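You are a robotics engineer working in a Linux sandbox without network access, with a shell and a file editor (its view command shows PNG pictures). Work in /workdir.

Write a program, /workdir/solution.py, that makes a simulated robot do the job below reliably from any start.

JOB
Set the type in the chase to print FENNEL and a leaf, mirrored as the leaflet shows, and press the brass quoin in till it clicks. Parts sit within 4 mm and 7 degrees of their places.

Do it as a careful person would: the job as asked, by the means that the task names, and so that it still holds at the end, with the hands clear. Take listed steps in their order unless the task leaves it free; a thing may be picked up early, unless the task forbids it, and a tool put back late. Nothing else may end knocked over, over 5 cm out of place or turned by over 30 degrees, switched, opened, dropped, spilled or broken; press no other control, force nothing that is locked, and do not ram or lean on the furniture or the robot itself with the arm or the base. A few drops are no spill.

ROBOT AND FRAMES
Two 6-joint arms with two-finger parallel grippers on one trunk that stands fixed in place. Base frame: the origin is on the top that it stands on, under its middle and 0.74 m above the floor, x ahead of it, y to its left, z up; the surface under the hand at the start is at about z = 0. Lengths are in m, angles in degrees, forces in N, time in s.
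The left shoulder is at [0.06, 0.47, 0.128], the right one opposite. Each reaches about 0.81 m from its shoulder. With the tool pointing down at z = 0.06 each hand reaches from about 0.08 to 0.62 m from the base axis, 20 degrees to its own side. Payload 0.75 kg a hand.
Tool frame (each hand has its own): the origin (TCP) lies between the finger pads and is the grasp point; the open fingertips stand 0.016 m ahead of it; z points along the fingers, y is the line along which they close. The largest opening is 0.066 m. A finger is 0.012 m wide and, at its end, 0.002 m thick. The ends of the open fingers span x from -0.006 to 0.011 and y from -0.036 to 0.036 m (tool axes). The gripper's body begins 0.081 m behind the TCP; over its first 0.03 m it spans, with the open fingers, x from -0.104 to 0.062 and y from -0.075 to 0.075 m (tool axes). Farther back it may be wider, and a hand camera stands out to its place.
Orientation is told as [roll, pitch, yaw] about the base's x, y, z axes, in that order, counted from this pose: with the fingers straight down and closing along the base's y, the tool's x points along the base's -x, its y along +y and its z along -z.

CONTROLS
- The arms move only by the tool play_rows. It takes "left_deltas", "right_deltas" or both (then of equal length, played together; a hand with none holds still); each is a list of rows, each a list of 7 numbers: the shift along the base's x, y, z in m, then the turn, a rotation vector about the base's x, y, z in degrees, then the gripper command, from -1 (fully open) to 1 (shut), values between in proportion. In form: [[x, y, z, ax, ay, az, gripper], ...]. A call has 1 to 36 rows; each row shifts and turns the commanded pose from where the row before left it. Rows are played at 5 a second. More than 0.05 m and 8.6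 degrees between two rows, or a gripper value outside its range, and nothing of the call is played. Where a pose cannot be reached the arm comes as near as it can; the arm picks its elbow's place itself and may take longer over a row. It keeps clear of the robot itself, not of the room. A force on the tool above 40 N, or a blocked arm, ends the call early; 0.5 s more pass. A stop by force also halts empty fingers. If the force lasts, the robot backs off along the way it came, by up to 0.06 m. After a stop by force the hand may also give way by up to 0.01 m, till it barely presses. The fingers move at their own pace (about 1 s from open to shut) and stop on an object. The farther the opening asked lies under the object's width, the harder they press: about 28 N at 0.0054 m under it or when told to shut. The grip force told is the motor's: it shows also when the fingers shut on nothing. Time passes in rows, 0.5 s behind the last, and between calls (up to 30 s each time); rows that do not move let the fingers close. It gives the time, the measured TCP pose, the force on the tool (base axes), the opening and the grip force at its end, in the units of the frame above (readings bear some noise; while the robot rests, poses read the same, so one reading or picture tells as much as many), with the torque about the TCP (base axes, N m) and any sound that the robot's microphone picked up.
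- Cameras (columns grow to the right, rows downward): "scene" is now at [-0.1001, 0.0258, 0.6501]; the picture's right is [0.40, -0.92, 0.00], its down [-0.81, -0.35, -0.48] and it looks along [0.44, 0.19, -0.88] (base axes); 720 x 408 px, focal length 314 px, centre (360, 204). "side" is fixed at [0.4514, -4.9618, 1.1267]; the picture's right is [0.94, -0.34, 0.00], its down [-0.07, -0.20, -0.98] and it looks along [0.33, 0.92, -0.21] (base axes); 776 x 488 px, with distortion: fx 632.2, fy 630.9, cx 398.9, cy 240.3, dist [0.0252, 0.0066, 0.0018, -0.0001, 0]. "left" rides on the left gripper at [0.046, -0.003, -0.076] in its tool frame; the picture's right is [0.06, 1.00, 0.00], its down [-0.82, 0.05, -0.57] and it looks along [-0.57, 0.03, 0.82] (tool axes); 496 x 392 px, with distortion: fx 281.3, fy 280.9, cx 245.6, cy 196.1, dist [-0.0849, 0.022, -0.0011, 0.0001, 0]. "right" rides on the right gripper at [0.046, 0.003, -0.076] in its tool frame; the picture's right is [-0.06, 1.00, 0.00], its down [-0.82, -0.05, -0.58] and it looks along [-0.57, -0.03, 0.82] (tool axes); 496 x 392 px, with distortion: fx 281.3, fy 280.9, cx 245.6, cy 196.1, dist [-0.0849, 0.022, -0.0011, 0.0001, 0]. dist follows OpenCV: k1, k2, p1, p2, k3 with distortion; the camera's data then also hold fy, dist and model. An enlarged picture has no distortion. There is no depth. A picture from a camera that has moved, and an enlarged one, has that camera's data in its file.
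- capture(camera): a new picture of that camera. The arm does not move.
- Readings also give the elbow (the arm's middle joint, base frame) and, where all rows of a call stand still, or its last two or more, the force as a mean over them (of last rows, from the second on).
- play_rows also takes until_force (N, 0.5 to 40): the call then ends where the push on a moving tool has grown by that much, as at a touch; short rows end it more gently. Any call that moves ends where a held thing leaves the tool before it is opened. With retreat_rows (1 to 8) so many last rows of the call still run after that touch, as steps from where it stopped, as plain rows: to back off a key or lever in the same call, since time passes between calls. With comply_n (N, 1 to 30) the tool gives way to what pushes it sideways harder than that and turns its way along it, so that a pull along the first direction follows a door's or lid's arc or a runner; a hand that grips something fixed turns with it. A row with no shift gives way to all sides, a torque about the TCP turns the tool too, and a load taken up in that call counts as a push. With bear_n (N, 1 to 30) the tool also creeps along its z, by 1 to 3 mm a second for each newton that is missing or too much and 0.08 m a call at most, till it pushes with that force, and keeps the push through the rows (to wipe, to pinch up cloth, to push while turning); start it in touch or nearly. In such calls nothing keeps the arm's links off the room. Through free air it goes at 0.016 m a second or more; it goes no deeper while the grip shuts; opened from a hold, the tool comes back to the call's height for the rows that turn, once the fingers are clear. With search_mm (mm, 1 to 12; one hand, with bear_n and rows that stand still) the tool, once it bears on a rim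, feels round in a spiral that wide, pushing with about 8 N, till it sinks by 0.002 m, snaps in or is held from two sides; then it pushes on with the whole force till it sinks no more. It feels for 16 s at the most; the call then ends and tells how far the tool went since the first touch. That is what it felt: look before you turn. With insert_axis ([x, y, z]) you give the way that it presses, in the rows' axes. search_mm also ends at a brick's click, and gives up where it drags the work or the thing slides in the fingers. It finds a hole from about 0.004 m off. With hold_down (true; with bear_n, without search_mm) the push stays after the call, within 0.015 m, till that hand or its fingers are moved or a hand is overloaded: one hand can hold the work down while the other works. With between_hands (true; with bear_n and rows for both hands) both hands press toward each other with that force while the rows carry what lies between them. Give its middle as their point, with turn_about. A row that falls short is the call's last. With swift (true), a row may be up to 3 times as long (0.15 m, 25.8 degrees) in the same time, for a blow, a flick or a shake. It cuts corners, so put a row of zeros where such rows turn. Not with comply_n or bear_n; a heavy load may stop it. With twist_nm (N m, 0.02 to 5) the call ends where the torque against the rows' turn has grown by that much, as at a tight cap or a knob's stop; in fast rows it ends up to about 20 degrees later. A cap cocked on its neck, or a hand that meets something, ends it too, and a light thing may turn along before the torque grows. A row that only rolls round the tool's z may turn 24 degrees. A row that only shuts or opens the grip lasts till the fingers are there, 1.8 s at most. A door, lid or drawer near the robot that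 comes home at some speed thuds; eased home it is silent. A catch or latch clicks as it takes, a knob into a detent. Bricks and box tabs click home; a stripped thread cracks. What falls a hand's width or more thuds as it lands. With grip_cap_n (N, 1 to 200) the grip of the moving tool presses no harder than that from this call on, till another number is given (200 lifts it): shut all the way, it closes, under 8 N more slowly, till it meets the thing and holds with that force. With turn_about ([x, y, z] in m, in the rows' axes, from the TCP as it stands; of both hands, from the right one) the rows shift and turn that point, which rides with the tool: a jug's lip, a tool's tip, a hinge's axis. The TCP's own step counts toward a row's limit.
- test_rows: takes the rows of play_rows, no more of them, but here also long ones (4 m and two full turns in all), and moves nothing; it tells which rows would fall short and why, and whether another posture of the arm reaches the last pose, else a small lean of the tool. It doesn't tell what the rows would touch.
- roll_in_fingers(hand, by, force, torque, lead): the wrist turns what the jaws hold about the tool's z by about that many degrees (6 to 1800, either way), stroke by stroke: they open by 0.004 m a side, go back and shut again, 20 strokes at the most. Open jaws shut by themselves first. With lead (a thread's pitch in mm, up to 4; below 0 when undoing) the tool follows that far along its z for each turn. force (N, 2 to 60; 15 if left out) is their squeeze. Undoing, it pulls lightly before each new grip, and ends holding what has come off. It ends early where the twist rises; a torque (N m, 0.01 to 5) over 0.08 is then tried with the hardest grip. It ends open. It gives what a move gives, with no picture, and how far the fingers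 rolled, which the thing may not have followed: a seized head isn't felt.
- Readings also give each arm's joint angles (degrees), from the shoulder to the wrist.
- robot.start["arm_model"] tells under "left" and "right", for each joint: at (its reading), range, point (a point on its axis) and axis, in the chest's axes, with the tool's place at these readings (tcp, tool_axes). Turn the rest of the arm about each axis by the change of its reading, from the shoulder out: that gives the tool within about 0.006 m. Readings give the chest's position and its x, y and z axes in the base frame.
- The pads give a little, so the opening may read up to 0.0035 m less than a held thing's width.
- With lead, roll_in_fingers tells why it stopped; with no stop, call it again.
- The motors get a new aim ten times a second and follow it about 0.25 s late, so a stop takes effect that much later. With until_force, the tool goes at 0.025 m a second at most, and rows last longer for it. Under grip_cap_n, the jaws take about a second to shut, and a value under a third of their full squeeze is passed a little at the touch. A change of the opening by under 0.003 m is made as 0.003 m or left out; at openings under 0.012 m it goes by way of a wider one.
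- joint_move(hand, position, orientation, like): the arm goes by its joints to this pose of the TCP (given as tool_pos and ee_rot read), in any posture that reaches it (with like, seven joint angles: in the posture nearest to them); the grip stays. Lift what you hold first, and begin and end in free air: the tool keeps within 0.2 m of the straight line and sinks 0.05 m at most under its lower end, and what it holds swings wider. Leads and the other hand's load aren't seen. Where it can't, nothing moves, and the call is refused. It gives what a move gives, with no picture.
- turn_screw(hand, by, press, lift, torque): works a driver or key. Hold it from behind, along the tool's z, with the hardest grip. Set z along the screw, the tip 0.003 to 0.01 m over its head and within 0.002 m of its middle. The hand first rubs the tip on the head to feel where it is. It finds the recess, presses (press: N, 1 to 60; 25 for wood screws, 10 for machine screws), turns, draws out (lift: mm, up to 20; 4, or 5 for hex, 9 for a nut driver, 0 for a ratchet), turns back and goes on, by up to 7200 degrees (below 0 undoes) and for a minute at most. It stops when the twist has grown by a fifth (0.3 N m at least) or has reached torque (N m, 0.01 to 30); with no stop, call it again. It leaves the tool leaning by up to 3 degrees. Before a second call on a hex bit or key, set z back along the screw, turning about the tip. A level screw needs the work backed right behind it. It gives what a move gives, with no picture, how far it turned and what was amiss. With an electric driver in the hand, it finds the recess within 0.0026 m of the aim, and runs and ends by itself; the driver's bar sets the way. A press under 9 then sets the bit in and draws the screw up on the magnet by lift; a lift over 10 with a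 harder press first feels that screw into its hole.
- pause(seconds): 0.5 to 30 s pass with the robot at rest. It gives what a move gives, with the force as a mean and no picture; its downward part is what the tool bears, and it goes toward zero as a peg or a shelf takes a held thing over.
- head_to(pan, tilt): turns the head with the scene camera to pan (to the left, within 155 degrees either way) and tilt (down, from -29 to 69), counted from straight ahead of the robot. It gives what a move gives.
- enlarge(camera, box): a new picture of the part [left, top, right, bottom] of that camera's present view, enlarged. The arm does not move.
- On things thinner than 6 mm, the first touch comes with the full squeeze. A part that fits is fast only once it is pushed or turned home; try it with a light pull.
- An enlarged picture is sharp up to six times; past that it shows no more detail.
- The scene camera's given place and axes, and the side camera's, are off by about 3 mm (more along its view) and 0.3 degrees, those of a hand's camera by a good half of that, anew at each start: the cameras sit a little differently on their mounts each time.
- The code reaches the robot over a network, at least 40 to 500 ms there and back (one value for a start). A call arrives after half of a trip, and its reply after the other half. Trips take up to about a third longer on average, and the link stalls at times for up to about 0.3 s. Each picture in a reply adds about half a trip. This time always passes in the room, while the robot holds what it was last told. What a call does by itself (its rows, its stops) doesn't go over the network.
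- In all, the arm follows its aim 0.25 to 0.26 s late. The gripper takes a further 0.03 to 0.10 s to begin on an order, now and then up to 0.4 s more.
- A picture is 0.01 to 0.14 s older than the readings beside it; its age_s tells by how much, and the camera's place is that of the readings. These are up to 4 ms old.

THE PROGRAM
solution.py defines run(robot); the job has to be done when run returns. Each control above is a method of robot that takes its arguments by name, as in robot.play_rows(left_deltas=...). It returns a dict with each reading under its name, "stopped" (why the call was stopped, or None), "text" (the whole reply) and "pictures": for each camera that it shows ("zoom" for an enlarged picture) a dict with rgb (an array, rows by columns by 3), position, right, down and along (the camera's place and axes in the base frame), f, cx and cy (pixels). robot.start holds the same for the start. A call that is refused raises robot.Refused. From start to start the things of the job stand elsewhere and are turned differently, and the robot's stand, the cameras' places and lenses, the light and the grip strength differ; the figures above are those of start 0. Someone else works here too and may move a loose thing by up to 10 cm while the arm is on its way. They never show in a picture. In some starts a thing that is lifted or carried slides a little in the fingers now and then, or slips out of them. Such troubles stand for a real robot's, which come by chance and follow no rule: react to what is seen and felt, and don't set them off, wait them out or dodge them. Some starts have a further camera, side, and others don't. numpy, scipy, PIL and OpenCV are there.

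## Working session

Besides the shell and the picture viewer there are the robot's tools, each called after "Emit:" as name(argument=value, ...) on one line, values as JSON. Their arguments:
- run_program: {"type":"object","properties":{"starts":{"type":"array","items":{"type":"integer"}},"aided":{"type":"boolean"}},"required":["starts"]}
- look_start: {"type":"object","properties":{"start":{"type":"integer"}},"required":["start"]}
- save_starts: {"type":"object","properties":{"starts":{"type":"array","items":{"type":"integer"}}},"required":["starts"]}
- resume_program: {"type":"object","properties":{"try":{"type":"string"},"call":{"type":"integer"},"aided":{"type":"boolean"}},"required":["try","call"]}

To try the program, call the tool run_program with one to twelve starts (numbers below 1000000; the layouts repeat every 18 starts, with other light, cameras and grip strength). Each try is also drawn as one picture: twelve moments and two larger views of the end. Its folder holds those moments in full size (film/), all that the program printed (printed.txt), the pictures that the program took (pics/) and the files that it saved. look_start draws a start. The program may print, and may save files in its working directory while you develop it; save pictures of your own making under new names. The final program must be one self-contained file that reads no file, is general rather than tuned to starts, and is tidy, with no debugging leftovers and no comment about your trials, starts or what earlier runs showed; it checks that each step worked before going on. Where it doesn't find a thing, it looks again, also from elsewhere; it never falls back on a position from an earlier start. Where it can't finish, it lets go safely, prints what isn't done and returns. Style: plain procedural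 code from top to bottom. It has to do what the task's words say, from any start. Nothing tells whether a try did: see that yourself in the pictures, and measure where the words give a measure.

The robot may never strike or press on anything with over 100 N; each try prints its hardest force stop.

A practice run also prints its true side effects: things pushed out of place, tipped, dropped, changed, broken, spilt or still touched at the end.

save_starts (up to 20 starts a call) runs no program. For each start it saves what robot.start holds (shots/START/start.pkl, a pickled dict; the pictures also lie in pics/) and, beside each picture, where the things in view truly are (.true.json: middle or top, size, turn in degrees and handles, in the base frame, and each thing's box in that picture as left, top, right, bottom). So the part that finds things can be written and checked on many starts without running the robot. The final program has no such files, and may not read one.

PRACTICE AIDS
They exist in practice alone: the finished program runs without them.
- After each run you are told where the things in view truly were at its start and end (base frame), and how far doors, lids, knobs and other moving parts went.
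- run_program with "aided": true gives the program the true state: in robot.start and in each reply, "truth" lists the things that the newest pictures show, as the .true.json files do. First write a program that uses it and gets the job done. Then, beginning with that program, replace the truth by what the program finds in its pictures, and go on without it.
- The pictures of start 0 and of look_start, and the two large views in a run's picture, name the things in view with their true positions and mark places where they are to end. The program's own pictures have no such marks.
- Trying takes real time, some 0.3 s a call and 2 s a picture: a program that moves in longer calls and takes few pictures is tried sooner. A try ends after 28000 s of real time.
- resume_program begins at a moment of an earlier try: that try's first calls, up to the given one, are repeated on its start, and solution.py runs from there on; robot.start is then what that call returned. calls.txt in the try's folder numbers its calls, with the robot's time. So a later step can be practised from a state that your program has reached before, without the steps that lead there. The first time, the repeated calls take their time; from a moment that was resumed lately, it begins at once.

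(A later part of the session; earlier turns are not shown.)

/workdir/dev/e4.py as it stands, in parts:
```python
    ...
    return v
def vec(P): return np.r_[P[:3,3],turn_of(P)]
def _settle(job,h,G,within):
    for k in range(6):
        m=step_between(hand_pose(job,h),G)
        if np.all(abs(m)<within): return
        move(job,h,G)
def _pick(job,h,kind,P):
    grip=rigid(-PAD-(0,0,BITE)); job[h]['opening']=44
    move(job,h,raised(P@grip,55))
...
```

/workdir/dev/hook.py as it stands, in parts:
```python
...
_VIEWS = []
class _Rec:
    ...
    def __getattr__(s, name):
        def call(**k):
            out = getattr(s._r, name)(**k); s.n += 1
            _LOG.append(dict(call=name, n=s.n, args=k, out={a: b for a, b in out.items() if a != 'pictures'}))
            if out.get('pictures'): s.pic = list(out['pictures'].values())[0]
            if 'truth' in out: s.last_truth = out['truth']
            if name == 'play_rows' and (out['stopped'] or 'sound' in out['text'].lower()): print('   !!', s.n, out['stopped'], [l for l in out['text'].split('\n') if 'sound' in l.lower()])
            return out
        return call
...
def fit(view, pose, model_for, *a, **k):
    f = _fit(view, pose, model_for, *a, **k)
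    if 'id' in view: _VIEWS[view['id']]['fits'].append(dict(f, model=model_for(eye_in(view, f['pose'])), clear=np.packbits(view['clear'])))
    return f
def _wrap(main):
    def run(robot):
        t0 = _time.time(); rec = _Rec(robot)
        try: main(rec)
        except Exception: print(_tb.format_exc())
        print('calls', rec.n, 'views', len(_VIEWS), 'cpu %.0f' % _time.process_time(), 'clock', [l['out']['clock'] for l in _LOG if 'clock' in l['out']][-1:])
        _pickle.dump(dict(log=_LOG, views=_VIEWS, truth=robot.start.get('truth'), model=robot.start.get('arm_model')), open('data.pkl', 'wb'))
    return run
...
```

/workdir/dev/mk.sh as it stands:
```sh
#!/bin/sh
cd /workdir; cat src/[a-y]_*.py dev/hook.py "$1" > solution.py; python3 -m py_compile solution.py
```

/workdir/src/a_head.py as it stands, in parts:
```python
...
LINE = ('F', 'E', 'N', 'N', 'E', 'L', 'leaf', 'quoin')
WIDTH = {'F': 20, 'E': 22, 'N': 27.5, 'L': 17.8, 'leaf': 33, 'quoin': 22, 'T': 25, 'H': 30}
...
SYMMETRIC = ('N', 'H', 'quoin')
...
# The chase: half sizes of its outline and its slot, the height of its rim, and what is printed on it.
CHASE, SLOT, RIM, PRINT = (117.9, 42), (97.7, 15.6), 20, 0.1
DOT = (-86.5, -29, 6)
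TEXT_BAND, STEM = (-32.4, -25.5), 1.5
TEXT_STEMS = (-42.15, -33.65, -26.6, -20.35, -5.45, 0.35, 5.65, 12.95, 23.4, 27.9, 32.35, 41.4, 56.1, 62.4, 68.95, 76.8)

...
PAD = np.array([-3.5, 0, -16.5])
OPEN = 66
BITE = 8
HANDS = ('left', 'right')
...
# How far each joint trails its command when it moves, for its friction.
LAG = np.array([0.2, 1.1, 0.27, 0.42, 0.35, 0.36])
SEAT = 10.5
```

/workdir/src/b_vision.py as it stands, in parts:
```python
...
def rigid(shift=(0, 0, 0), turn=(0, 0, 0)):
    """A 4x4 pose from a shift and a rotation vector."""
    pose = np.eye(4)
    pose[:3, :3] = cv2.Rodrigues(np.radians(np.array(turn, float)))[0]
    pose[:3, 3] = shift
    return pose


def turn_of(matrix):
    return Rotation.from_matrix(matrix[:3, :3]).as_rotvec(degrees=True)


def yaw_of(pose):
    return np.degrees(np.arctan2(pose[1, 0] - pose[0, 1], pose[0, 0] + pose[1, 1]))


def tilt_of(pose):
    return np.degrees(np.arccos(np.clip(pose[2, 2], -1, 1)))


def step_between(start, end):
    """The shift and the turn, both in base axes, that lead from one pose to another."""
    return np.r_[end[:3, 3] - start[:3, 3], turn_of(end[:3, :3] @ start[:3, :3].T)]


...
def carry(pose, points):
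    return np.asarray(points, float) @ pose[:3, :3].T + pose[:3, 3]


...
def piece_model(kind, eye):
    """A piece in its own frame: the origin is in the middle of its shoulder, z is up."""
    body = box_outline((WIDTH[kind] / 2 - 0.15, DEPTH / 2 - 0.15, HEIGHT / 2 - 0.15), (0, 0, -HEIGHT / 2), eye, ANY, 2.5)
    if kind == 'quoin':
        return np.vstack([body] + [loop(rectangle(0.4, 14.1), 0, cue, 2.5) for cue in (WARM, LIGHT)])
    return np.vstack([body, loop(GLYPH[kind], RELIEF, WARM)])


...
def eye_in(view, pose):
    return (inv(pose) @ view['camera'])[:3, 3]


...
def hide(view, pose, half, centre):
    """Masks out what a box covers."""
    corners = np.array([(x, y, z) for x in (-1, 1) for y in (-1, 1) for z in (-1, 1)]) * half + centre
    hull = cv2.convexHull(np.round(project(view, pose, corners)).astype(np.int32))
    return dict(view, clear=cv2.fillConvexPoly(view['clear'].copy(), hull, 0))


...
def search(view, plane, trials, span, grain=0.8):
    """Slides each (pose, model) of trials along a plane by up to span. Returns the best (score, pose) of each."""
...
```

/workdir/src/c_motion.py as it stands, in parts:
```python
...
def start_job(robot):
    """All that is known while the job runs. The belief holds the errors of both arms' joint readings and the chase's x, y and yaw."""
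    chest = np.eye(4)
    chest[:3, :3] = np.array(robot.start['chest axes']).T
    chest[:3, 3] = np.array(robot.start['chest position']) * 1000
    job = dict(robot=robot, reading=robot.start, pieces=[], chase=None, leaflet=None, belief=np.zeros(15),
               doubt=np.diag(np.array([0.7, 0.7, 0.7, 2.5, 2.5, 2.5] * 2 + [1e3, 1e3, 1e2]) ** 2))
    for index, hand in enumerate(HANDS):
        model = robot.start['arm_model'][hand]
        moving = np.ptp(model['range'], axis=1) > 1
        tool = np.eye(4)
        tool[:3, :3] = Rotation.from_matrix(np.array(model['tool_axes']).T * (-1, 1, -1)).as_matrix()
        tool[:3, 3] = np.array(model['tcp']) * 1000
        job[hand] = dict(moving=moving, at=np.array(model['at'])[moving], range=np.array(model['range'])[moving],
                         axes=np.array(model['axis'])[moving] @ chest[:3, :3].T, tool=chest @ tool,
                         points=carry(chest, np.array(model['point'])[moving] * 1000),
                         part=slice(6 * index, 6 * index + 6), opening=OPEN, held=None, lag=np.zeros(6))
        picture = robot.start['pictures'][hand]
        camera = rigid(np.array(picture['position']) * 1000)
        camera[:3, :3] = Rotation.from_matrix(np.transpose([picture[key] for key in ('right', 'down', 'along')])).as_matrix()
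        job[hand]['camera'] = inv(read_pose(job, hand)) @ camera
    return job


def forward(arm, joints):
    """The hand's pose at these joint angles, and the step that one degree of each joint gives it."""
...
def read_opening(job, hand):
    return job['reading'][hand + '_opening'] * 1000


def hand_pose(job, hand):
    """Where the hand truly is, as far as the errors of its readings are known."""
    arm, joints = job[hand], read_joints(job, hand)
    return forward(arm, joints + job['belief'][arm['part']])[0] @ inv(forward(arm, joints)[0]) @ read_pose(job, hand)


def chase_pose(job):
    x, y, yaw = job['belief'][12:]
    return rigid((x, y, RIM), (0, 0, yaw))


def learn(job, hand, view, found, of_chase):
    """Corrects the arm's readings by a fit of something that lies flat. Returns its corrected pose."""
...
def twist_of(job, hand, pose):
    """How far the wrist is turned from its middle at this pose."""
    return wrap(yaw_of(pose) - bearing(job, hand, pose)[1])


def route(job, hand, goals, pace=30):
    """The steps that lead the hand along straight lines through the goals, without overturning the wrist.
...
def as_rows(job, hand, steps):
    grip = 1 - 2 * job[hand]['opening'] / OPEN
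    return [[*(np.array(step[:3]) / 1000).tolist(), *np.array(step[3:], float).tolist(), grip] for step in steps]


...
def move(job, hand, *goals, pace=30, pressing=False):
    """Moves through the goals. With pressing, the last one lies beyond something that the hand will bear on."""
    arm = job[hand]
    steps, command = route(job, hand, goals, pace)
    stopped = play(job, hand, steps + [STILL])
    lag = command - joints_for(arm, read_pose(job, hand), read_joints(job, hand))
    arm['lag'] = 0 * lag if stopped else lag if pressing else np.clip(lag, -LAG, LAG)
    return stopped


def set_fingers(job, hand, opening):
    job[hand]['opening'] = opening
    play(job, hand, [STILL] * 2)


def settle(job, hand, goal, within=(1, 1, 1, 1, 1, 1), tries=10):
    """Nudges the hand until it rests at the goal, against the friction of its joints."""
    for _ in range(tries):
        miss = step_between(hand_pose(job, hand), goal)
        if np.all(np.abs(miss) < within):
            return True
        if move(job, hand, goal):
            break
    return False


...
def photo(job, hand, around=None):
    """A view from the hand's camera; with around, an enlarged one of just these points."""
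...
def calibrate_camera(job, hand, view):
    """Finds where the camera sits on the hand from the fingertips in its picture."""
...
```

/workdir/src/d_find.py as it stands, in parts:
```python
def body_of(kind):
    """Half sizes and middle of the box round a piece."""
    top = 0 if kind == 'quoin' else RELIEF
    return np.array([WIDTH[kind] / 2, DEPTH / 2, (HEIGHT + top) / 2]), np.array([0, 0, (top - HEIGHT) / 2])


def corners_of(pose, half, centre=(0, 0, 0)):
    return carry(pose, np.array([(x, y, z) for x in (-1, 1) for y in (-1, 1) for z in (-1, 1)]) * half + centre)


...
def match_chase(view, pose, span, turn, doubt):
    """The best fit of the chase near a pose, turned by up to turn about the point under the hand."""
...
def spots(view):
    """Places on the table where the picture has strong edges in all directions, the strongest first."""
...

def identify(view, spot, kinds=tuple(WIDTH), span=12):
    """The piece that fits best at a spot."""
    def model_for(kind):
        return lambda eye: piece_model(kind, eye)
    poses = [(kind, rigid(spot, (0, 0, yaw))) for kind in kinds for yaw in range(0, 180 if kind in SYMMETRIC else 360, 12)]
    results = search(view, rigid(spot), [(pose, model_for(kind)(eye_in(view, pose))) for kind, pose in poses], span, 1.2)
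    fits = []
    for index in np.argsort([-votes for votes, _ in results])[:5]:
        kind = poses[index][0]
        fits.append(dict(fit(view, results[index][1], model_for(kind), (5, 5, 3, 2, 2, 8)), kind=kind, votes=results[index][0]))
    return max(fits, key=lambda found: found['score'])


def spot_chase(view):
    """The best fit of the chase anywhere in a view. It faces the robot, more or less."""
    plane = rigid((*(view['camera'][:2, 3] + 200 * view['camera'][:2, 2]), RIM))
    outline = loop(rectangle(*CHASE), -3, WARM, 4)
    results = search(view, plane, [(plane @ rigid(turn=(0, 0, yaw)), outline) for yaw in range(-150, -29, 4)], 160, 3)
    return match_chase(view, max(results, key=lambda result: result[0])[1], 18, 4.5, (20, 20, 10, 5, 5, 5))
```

```bash
cd /workdir && python3 - <<'E'
s=open('src/a_head.py').read()
s=s.replace("""LAG = np.array([0.2, 1.1, 0.27, 0.42, 0.35, 0.36])
SEAT = 10.5""","""LAG = np.array([0.2, 1.1, 0.27, 0.42, 0.35, 0.36])

# Long moves keep to this strip of x, clear of the arms' bases, the head's pole and the leaflet.
LANE = (255, 290)
CARRY, HOVER, SURVEY, REACH = 83, 55, 250, 555


class Trouble(Exception):
    \"\"\"A step did not work.\"\"\"
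""")
s=s.replace("CHASE, SLOT, RIM, PRINT = (117.9, 42), (97.7, 15.6), 20, 0.1\n","CHASE, SLOT, RIM, PRINT = (117.9, 42), (97.7, 15.6), 20, 0.1\n# How far a seated piece's shoulder stands over the rim, and where along the slot the quoin's pin is.\nSEAT, PIN = 10.5, -86.5\n")
s=s.replace("OPEN = 66\n","BODY = np.array([(x, y, 81) for x in (-62, 104) for y in (-75, 75)])\nOPEN = 66\n")
open('src/a_head.py','w').write(s)

s=open('src/c_motion.py').read()
s=s.replace("pieces=[], chase=None, leaflet=None, belief","pieces=[], line=[], lost=None, belief")
s=s.replace("held=None, lag=np.zeros(6))","held=None, parked=False, lag=np.zeros(6))")
s=s.replace('''    arm['lag'] = 0 * lag if stopped else lag if pressing else np.clip(lag, -LAG, LAG)
    return stopped
''','''    arm['lag'] = 0 * lag if stopped else lag if pressing else np.clip(lag, -LAG, LAG)
    arm['parked'] = False
    if arm['held'] and abs(read_opening(job, hand) - arm['held']['span']) > 6:
        kind, job['lost'], arm['held'] = arm['held']['kind'], hand_pose(job, hand), None
        raise Trouble(f'the {kind} slipped out of the {hand} hand')
    if stopped and not pressing:
        raise Trouble(stopped)
    return stopped
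''')
s=s.replace('''def settle(job, hand, goal, within=(1, 1, 1, 1, 1, 1), tries=10):
    """Nudges the hand until it rests at the goal, against the friction of its joints."""
    for _ in range(tries):
        miss = step_between(hand_pose(job, hand), goal)
        if np.all(np.abs(miss) < within):
            return True
        if move(job, hand, goal):
            break
    return False
''','''def settle(job, hand, goal, within):
    """Nudges the hand until it rests at the goal, against the friction of its joints."""
    for attempt in range(9):
        miss = step_between(hand_pose(job, hand), goal)
        if max(np.abs(miss[:3]).max(), 1.3 * np.abs(miss[3:]).max()) < within * max(1, attempt / 4):
            return
        move(job, hand, goal)
    raise Trouble(f'the {hand} hand does not get to its place')


def in_lane(job, hand, pose):
    """The nearest pose in the lane, at carrying height or above."""
    x = np.clip(pose[0, 3], *LANE)
    base = job[hand]['points'][0]
    half = np.sqrt(REACH ** 2 - (x - base[0]) ** 2)
    return rigid((x, np.clip(pose[1, 3], base[1] - half, base[1] + half), max(CARRY, pose[2, 3])), turn_of(pose))


def way_to(job, hand, goal):
    """The waypoints from where the hand is to a goal: out along the fingers, through the lane, and in."""
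    now = hand_pose(job, hand)
    clear = now @ rigid((0, 0, max(0, CARRY - now[2, 3]) / now[2, 2]))
    way = [now]
    for pose in (clear, in_lane(job, hand, clear), in_lane(job, hand, goal)):
        if min(np.abs(step_between(pose, other)).max() for other in (way[-1], goal)) > 8:
            way.append(pose)
    return way[1:] + [goal]


def park(job, hand):
    if not job[hand]['parked']:
        place = rigid((LANE[1], job[hand]['points'][0, 1], 200))
        move(job, hand, *way_to(job, hand, place), pace=40)
        job[hand]['parked'] = True


def make_way(job, hand):
    park(job, HANDS[1 - HANDS.index(hand)])


def travel(job, hand, goal):
    make_way(job, hand)
    move(job, hand, *way_to(job, hand, goal))


def can_reach(job, hand, hover, goal):
    """Whether the arm can travel to hover and go on to the goal."""
    arm = job[hand]
    if abs(twist_of(job, hand, goal)) > 165:
        return False
    make_way(job, hand)
    steps, command = route(job, hand, way_to(job, hand, hover) + [goal], 45)
    if norm(step_between(forward(arm, command + job['belief'][arm['part']])[0], goal)) > 20:
        return False
    rows = as_rows(job, hand, [group.sum(0) for group in np.array_split(np.array(steps), min(36, len(steps)))])
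    return 'every row is in reach' in job['robot'].test_rows(**{hand + '_deltas': rows})['text']
''')
open('src/c_motion.py','w').write(s)

s=open('src/d_find.py').read()
a=s.index('def identify('); b=s.index('def spot_chase')
s=s[:a]+'''def identify(view, spot, span):
    """The piece that explains the most edges near a spot."""
    def model_for(kind):
        return lambda eye: piece_model(kind, eye)
    poses = [(kind, rigid(spot, (0, 0, yaw))) for kind in WIDTH for yaw in range(0, 180 if kind in SYMMETRIC else 360, 10)]
    trials = [(pose, model_for(kind)(eye_in(view, pose))) for kind, pose in poses]
    results = search(view, rigid(spot), trials, span, 1)
    fits = []
    for index in np.argsort([(0.2 - votes) * len(model) ** 0.5 for (votes, _), (_, model) in zip(results, trials)])[:6]:
        kind, guess = poses[index][0], results[index][1]
        found = fit(view, guess, model_for(kind), (5, 5, 5, 3, 3, 8))
        found = fit(view, found['pose'], model_for(kind), (5, 5, 5, 3, 3, 8), 1, guess)
        fits.append(dict(found, kind=kind, merit=(found['score'] - 0.45) * found['share'] * len(trials[index][1])))
    return max(fits, key=lambda found: found['merit'])


'''+s[b:]
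s='\n\n# ---------------------------------------------------------------- finding things in a view\n'+s[1:]
open('src/d_find.py','w').write(s)
E
cat > src/e_survey.py <<'E'


# ---------------------------------------------------------------- the survey

def stations():
    """The (round, hand, pose) of each view of the table. Later rounds look from other sides."""
    return [(index, hand, rigid((270, side * y, SURVEY), (0, 0, side * (turn - 90))))
            for index, turn in enumerate((0, 50, -50, 180))
            for hand, side, ys in (('left', 1, (40, 160, 280, 400, 520)), ('right', -1, (400, 280, 160, 40))) for y in ys]


def off_chase(job, point):
    """How far a point lies outside the chase's outline."""
    return (np.abs(carry(inv(chase_pose(job)), point)[..., :2]) - CHASE).max(-1)


def calibrate(job, hand):
    for place in (rigid((LANE[1], job[hand]['points'][0, 1] * share, 150), (0, 0, yaw)) for share, yaw in ((1, 0), (0.7, 0), (0.7, 180))):
        travel(job, hand, place)
        if calibrate_camera(job, hand, photo(job, hand)):
            return
    print(f'The {hand} fingertips were not recognised; the camera is taken to be where it is told.')


def study_chase(job, hand, view, span):
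    """Learns the chase's place and the arm's errors from a view. Returns whether the chase was there."""
    found = match_chase(hide_line(job, view), chase_pose(job), span, 6, (20, 20, 10, 5, 5, 5))
    if found['score'] > 0.55 and found['share'] > 0.3:
        learn(job, hand, view, found, True)
        return True
    return False


def hide_line(job, view):
    for kind, pose in job['line']:
        half, centre = body_of(kind)
        view = hide(view, chase_pose(job) @ pose, half + 1, centre)
    return view


def find_chase(job):
    """Finds the chase, then looks at it from three sides, which also shows the errors of the left arm."""
    for _, hand, station in sorted(stations(), key=lambda item: (item[0], item[1], abs(item[2][1, 3] - 270))):
        travel(job, hand, station)
        found = spot_chase(photo(job, hand))
        if found['score'] < 0.5:
            continue
        job['belief'][12:] = *found['pose'][:2, 3], yaw_of(found['pose'])
        job['doubt'][12:], job['doubt'][:, 12:] = 0, 0
        job['doubt'][12:, 12:] = np.diag([50, 50, 20]) ** 2
        seen = 0
        for shift, yaw in (((-100, 0, 140), 0), ((-20, -20, 120), 90), ((-60, 0, 70), 0)):
            travel(job, 'left', chase_pose(job) @ rigid(shift, (0, 0, yaw)))
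            seen += study_chase(job, 'left', photo(job, 'left'), 25 if seen else 45)
            if not seen:
                break
        if seen >= 2:
            return
    raise Trouble('the chase was not found')


def forget(job, point, within):
    job['pieces'] = [piece for piece in job['pieces'] if norm(piece['pose'][:2, 3] - point[:2]) > within]


def inspect(job, hand, spot, span):
    """Takes an enlarged picture of a spot and notes the piece that lies there. Returns it, or None."""
    view = photo(job, hand, corners_of(rigid(spot), (span + 22, span + 22, 8), (0, 0, -8)))
    found = identify(view, spot, span)
    if found['score'] < 0.6 or found['share'] < 0.6:
        return None
    pose = found['pose']
    if off_chase(job, pose[:3, 3]) > 20 and tilt_of(pose) < 8:
        pose = learn(job, hand, view, found, False)
        pose = rigid(pose[:3, 3], (0, 0, yaw_of(pose)))
    forget(job, pose[:3, 3], 20)
    job['pieces'].append(dict(kind=found['kind'], pose=pose))
    return job['pieces'][-1]


def look_from(job, hand, station):
    """Inspects what lies in the near part of the view from a station and is not known yet."""
    travel(job, hand, station)
    view = photo(job, hand)
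    if hand == 'right' and abs(station[1, 3]) < 100:
        study_chase(job, hand, view, 35)
    poles = np.array([(0, 0, 65)] + [(*job[side]['points'][0, :2], 105) for side in HANDS])
    for spot in spots(view)[:20]:
        ahead = carry(inv(view['tool']), spot)[0]
        known = any(norm(piece['pose'][:2, 3] - spot[:2]) < 28 for piece in job['pieces'])
        on_robot = (norm(poles[:, :2] - spot[:2], axis=1) < poles[:, 2]).any()
        if -35 < ahead < 160 and spot[0] < 540 and off_chase(job, spot) > 8 and not known and not on_robot:
            inspect(job, hand, spot, 20)


def missing(job):
    """The pieces that are still to be set and whose place is not known."""
    wanted = list(LINE[len(job['line']):])
    for piece in job['pieces'] + [job[hand]['held'] for hand in HANDS if job[hand]['held']]:
        if piece['kind'] in wanted:
            wanted.remove(piece['kind'])
    return wanted


def survey(job):
    """Looks over the whole table, and from other sides as long as pieces are missing."""
    for index, hand, station in stations():
        if index and not missing(job):
            break
        look_from(job, hand, station)


def look_again(job, kind):
    """Searches for a piece, beginning where one was last lost."""
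    def detour(item):
        index, _, station = item
        return 40 * index + (0 if job['lost'] is None else norm((inv(station) @ job['lost'])[:2, 3] * (1, 0.4) - (50, 0)))
    for _, hand, station in sorted(stations(), key=detour):
        look_from(job, hand, station)
        if any(piece['kind'] == kind for piece in job['pieces']):
            return
    raise Trouble(f'the {kind} was not found')
E
cat > dev/e5.py <<'E'
def main(robot):
    job=start_job(robot)
    for hand in HANDS: calibrate(job,hand)
    find_chase(job); print('chase',job['belief'])
    survey(job); print('belief',job['belief'],'missing',missing(job))
    for p in job['pieces']: print(p['kind'],vec(p['pose']))
run=_wrap(main)
E
python3 - <<'E'
s=open('/workdir/dev/hook.py').read()
s=s.replace("""(out['stopped'] or 'sound' in out['text'].lower()): print('   !!', s.n, out['stopped'], [l for l in out['text'].split('\\n') if 'sound' in l.lower()])""","""(out['stopped'] or out.get('heard')): print('   !!', s.n, out['stopped'], out.get('heard'))""")
s+='''def vec(P): return np.r_[P[:3,3],turn_of(P)]
_identify = identify
def identify(view, spot, span):
    f = _identify(view, spot, span)
    if 'id' in view: _VIEWS[view['id']]['ident'] = dict(f, spot=spot, span=span); _VIEWS[view['id']]['fits'] = [dict(f, model=piece_model(f['kind'], eye_in(view, f['pose'])), clear=np.packbits(view['clear']))]
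    print('   v%d ident %s %.2f %.2f' % (view['id'], f['kind'], f['score'], f['share']), vec(f['pose']).round(1), 'off %.0f' % norm(spot[:2] - f['pose'][:2, 3]))
    return f
'''
open('/workdir/dev/hook.py','w').write(s)
E
sh dev/mk.sh dev/e5.py
```

```text
(no output)
```

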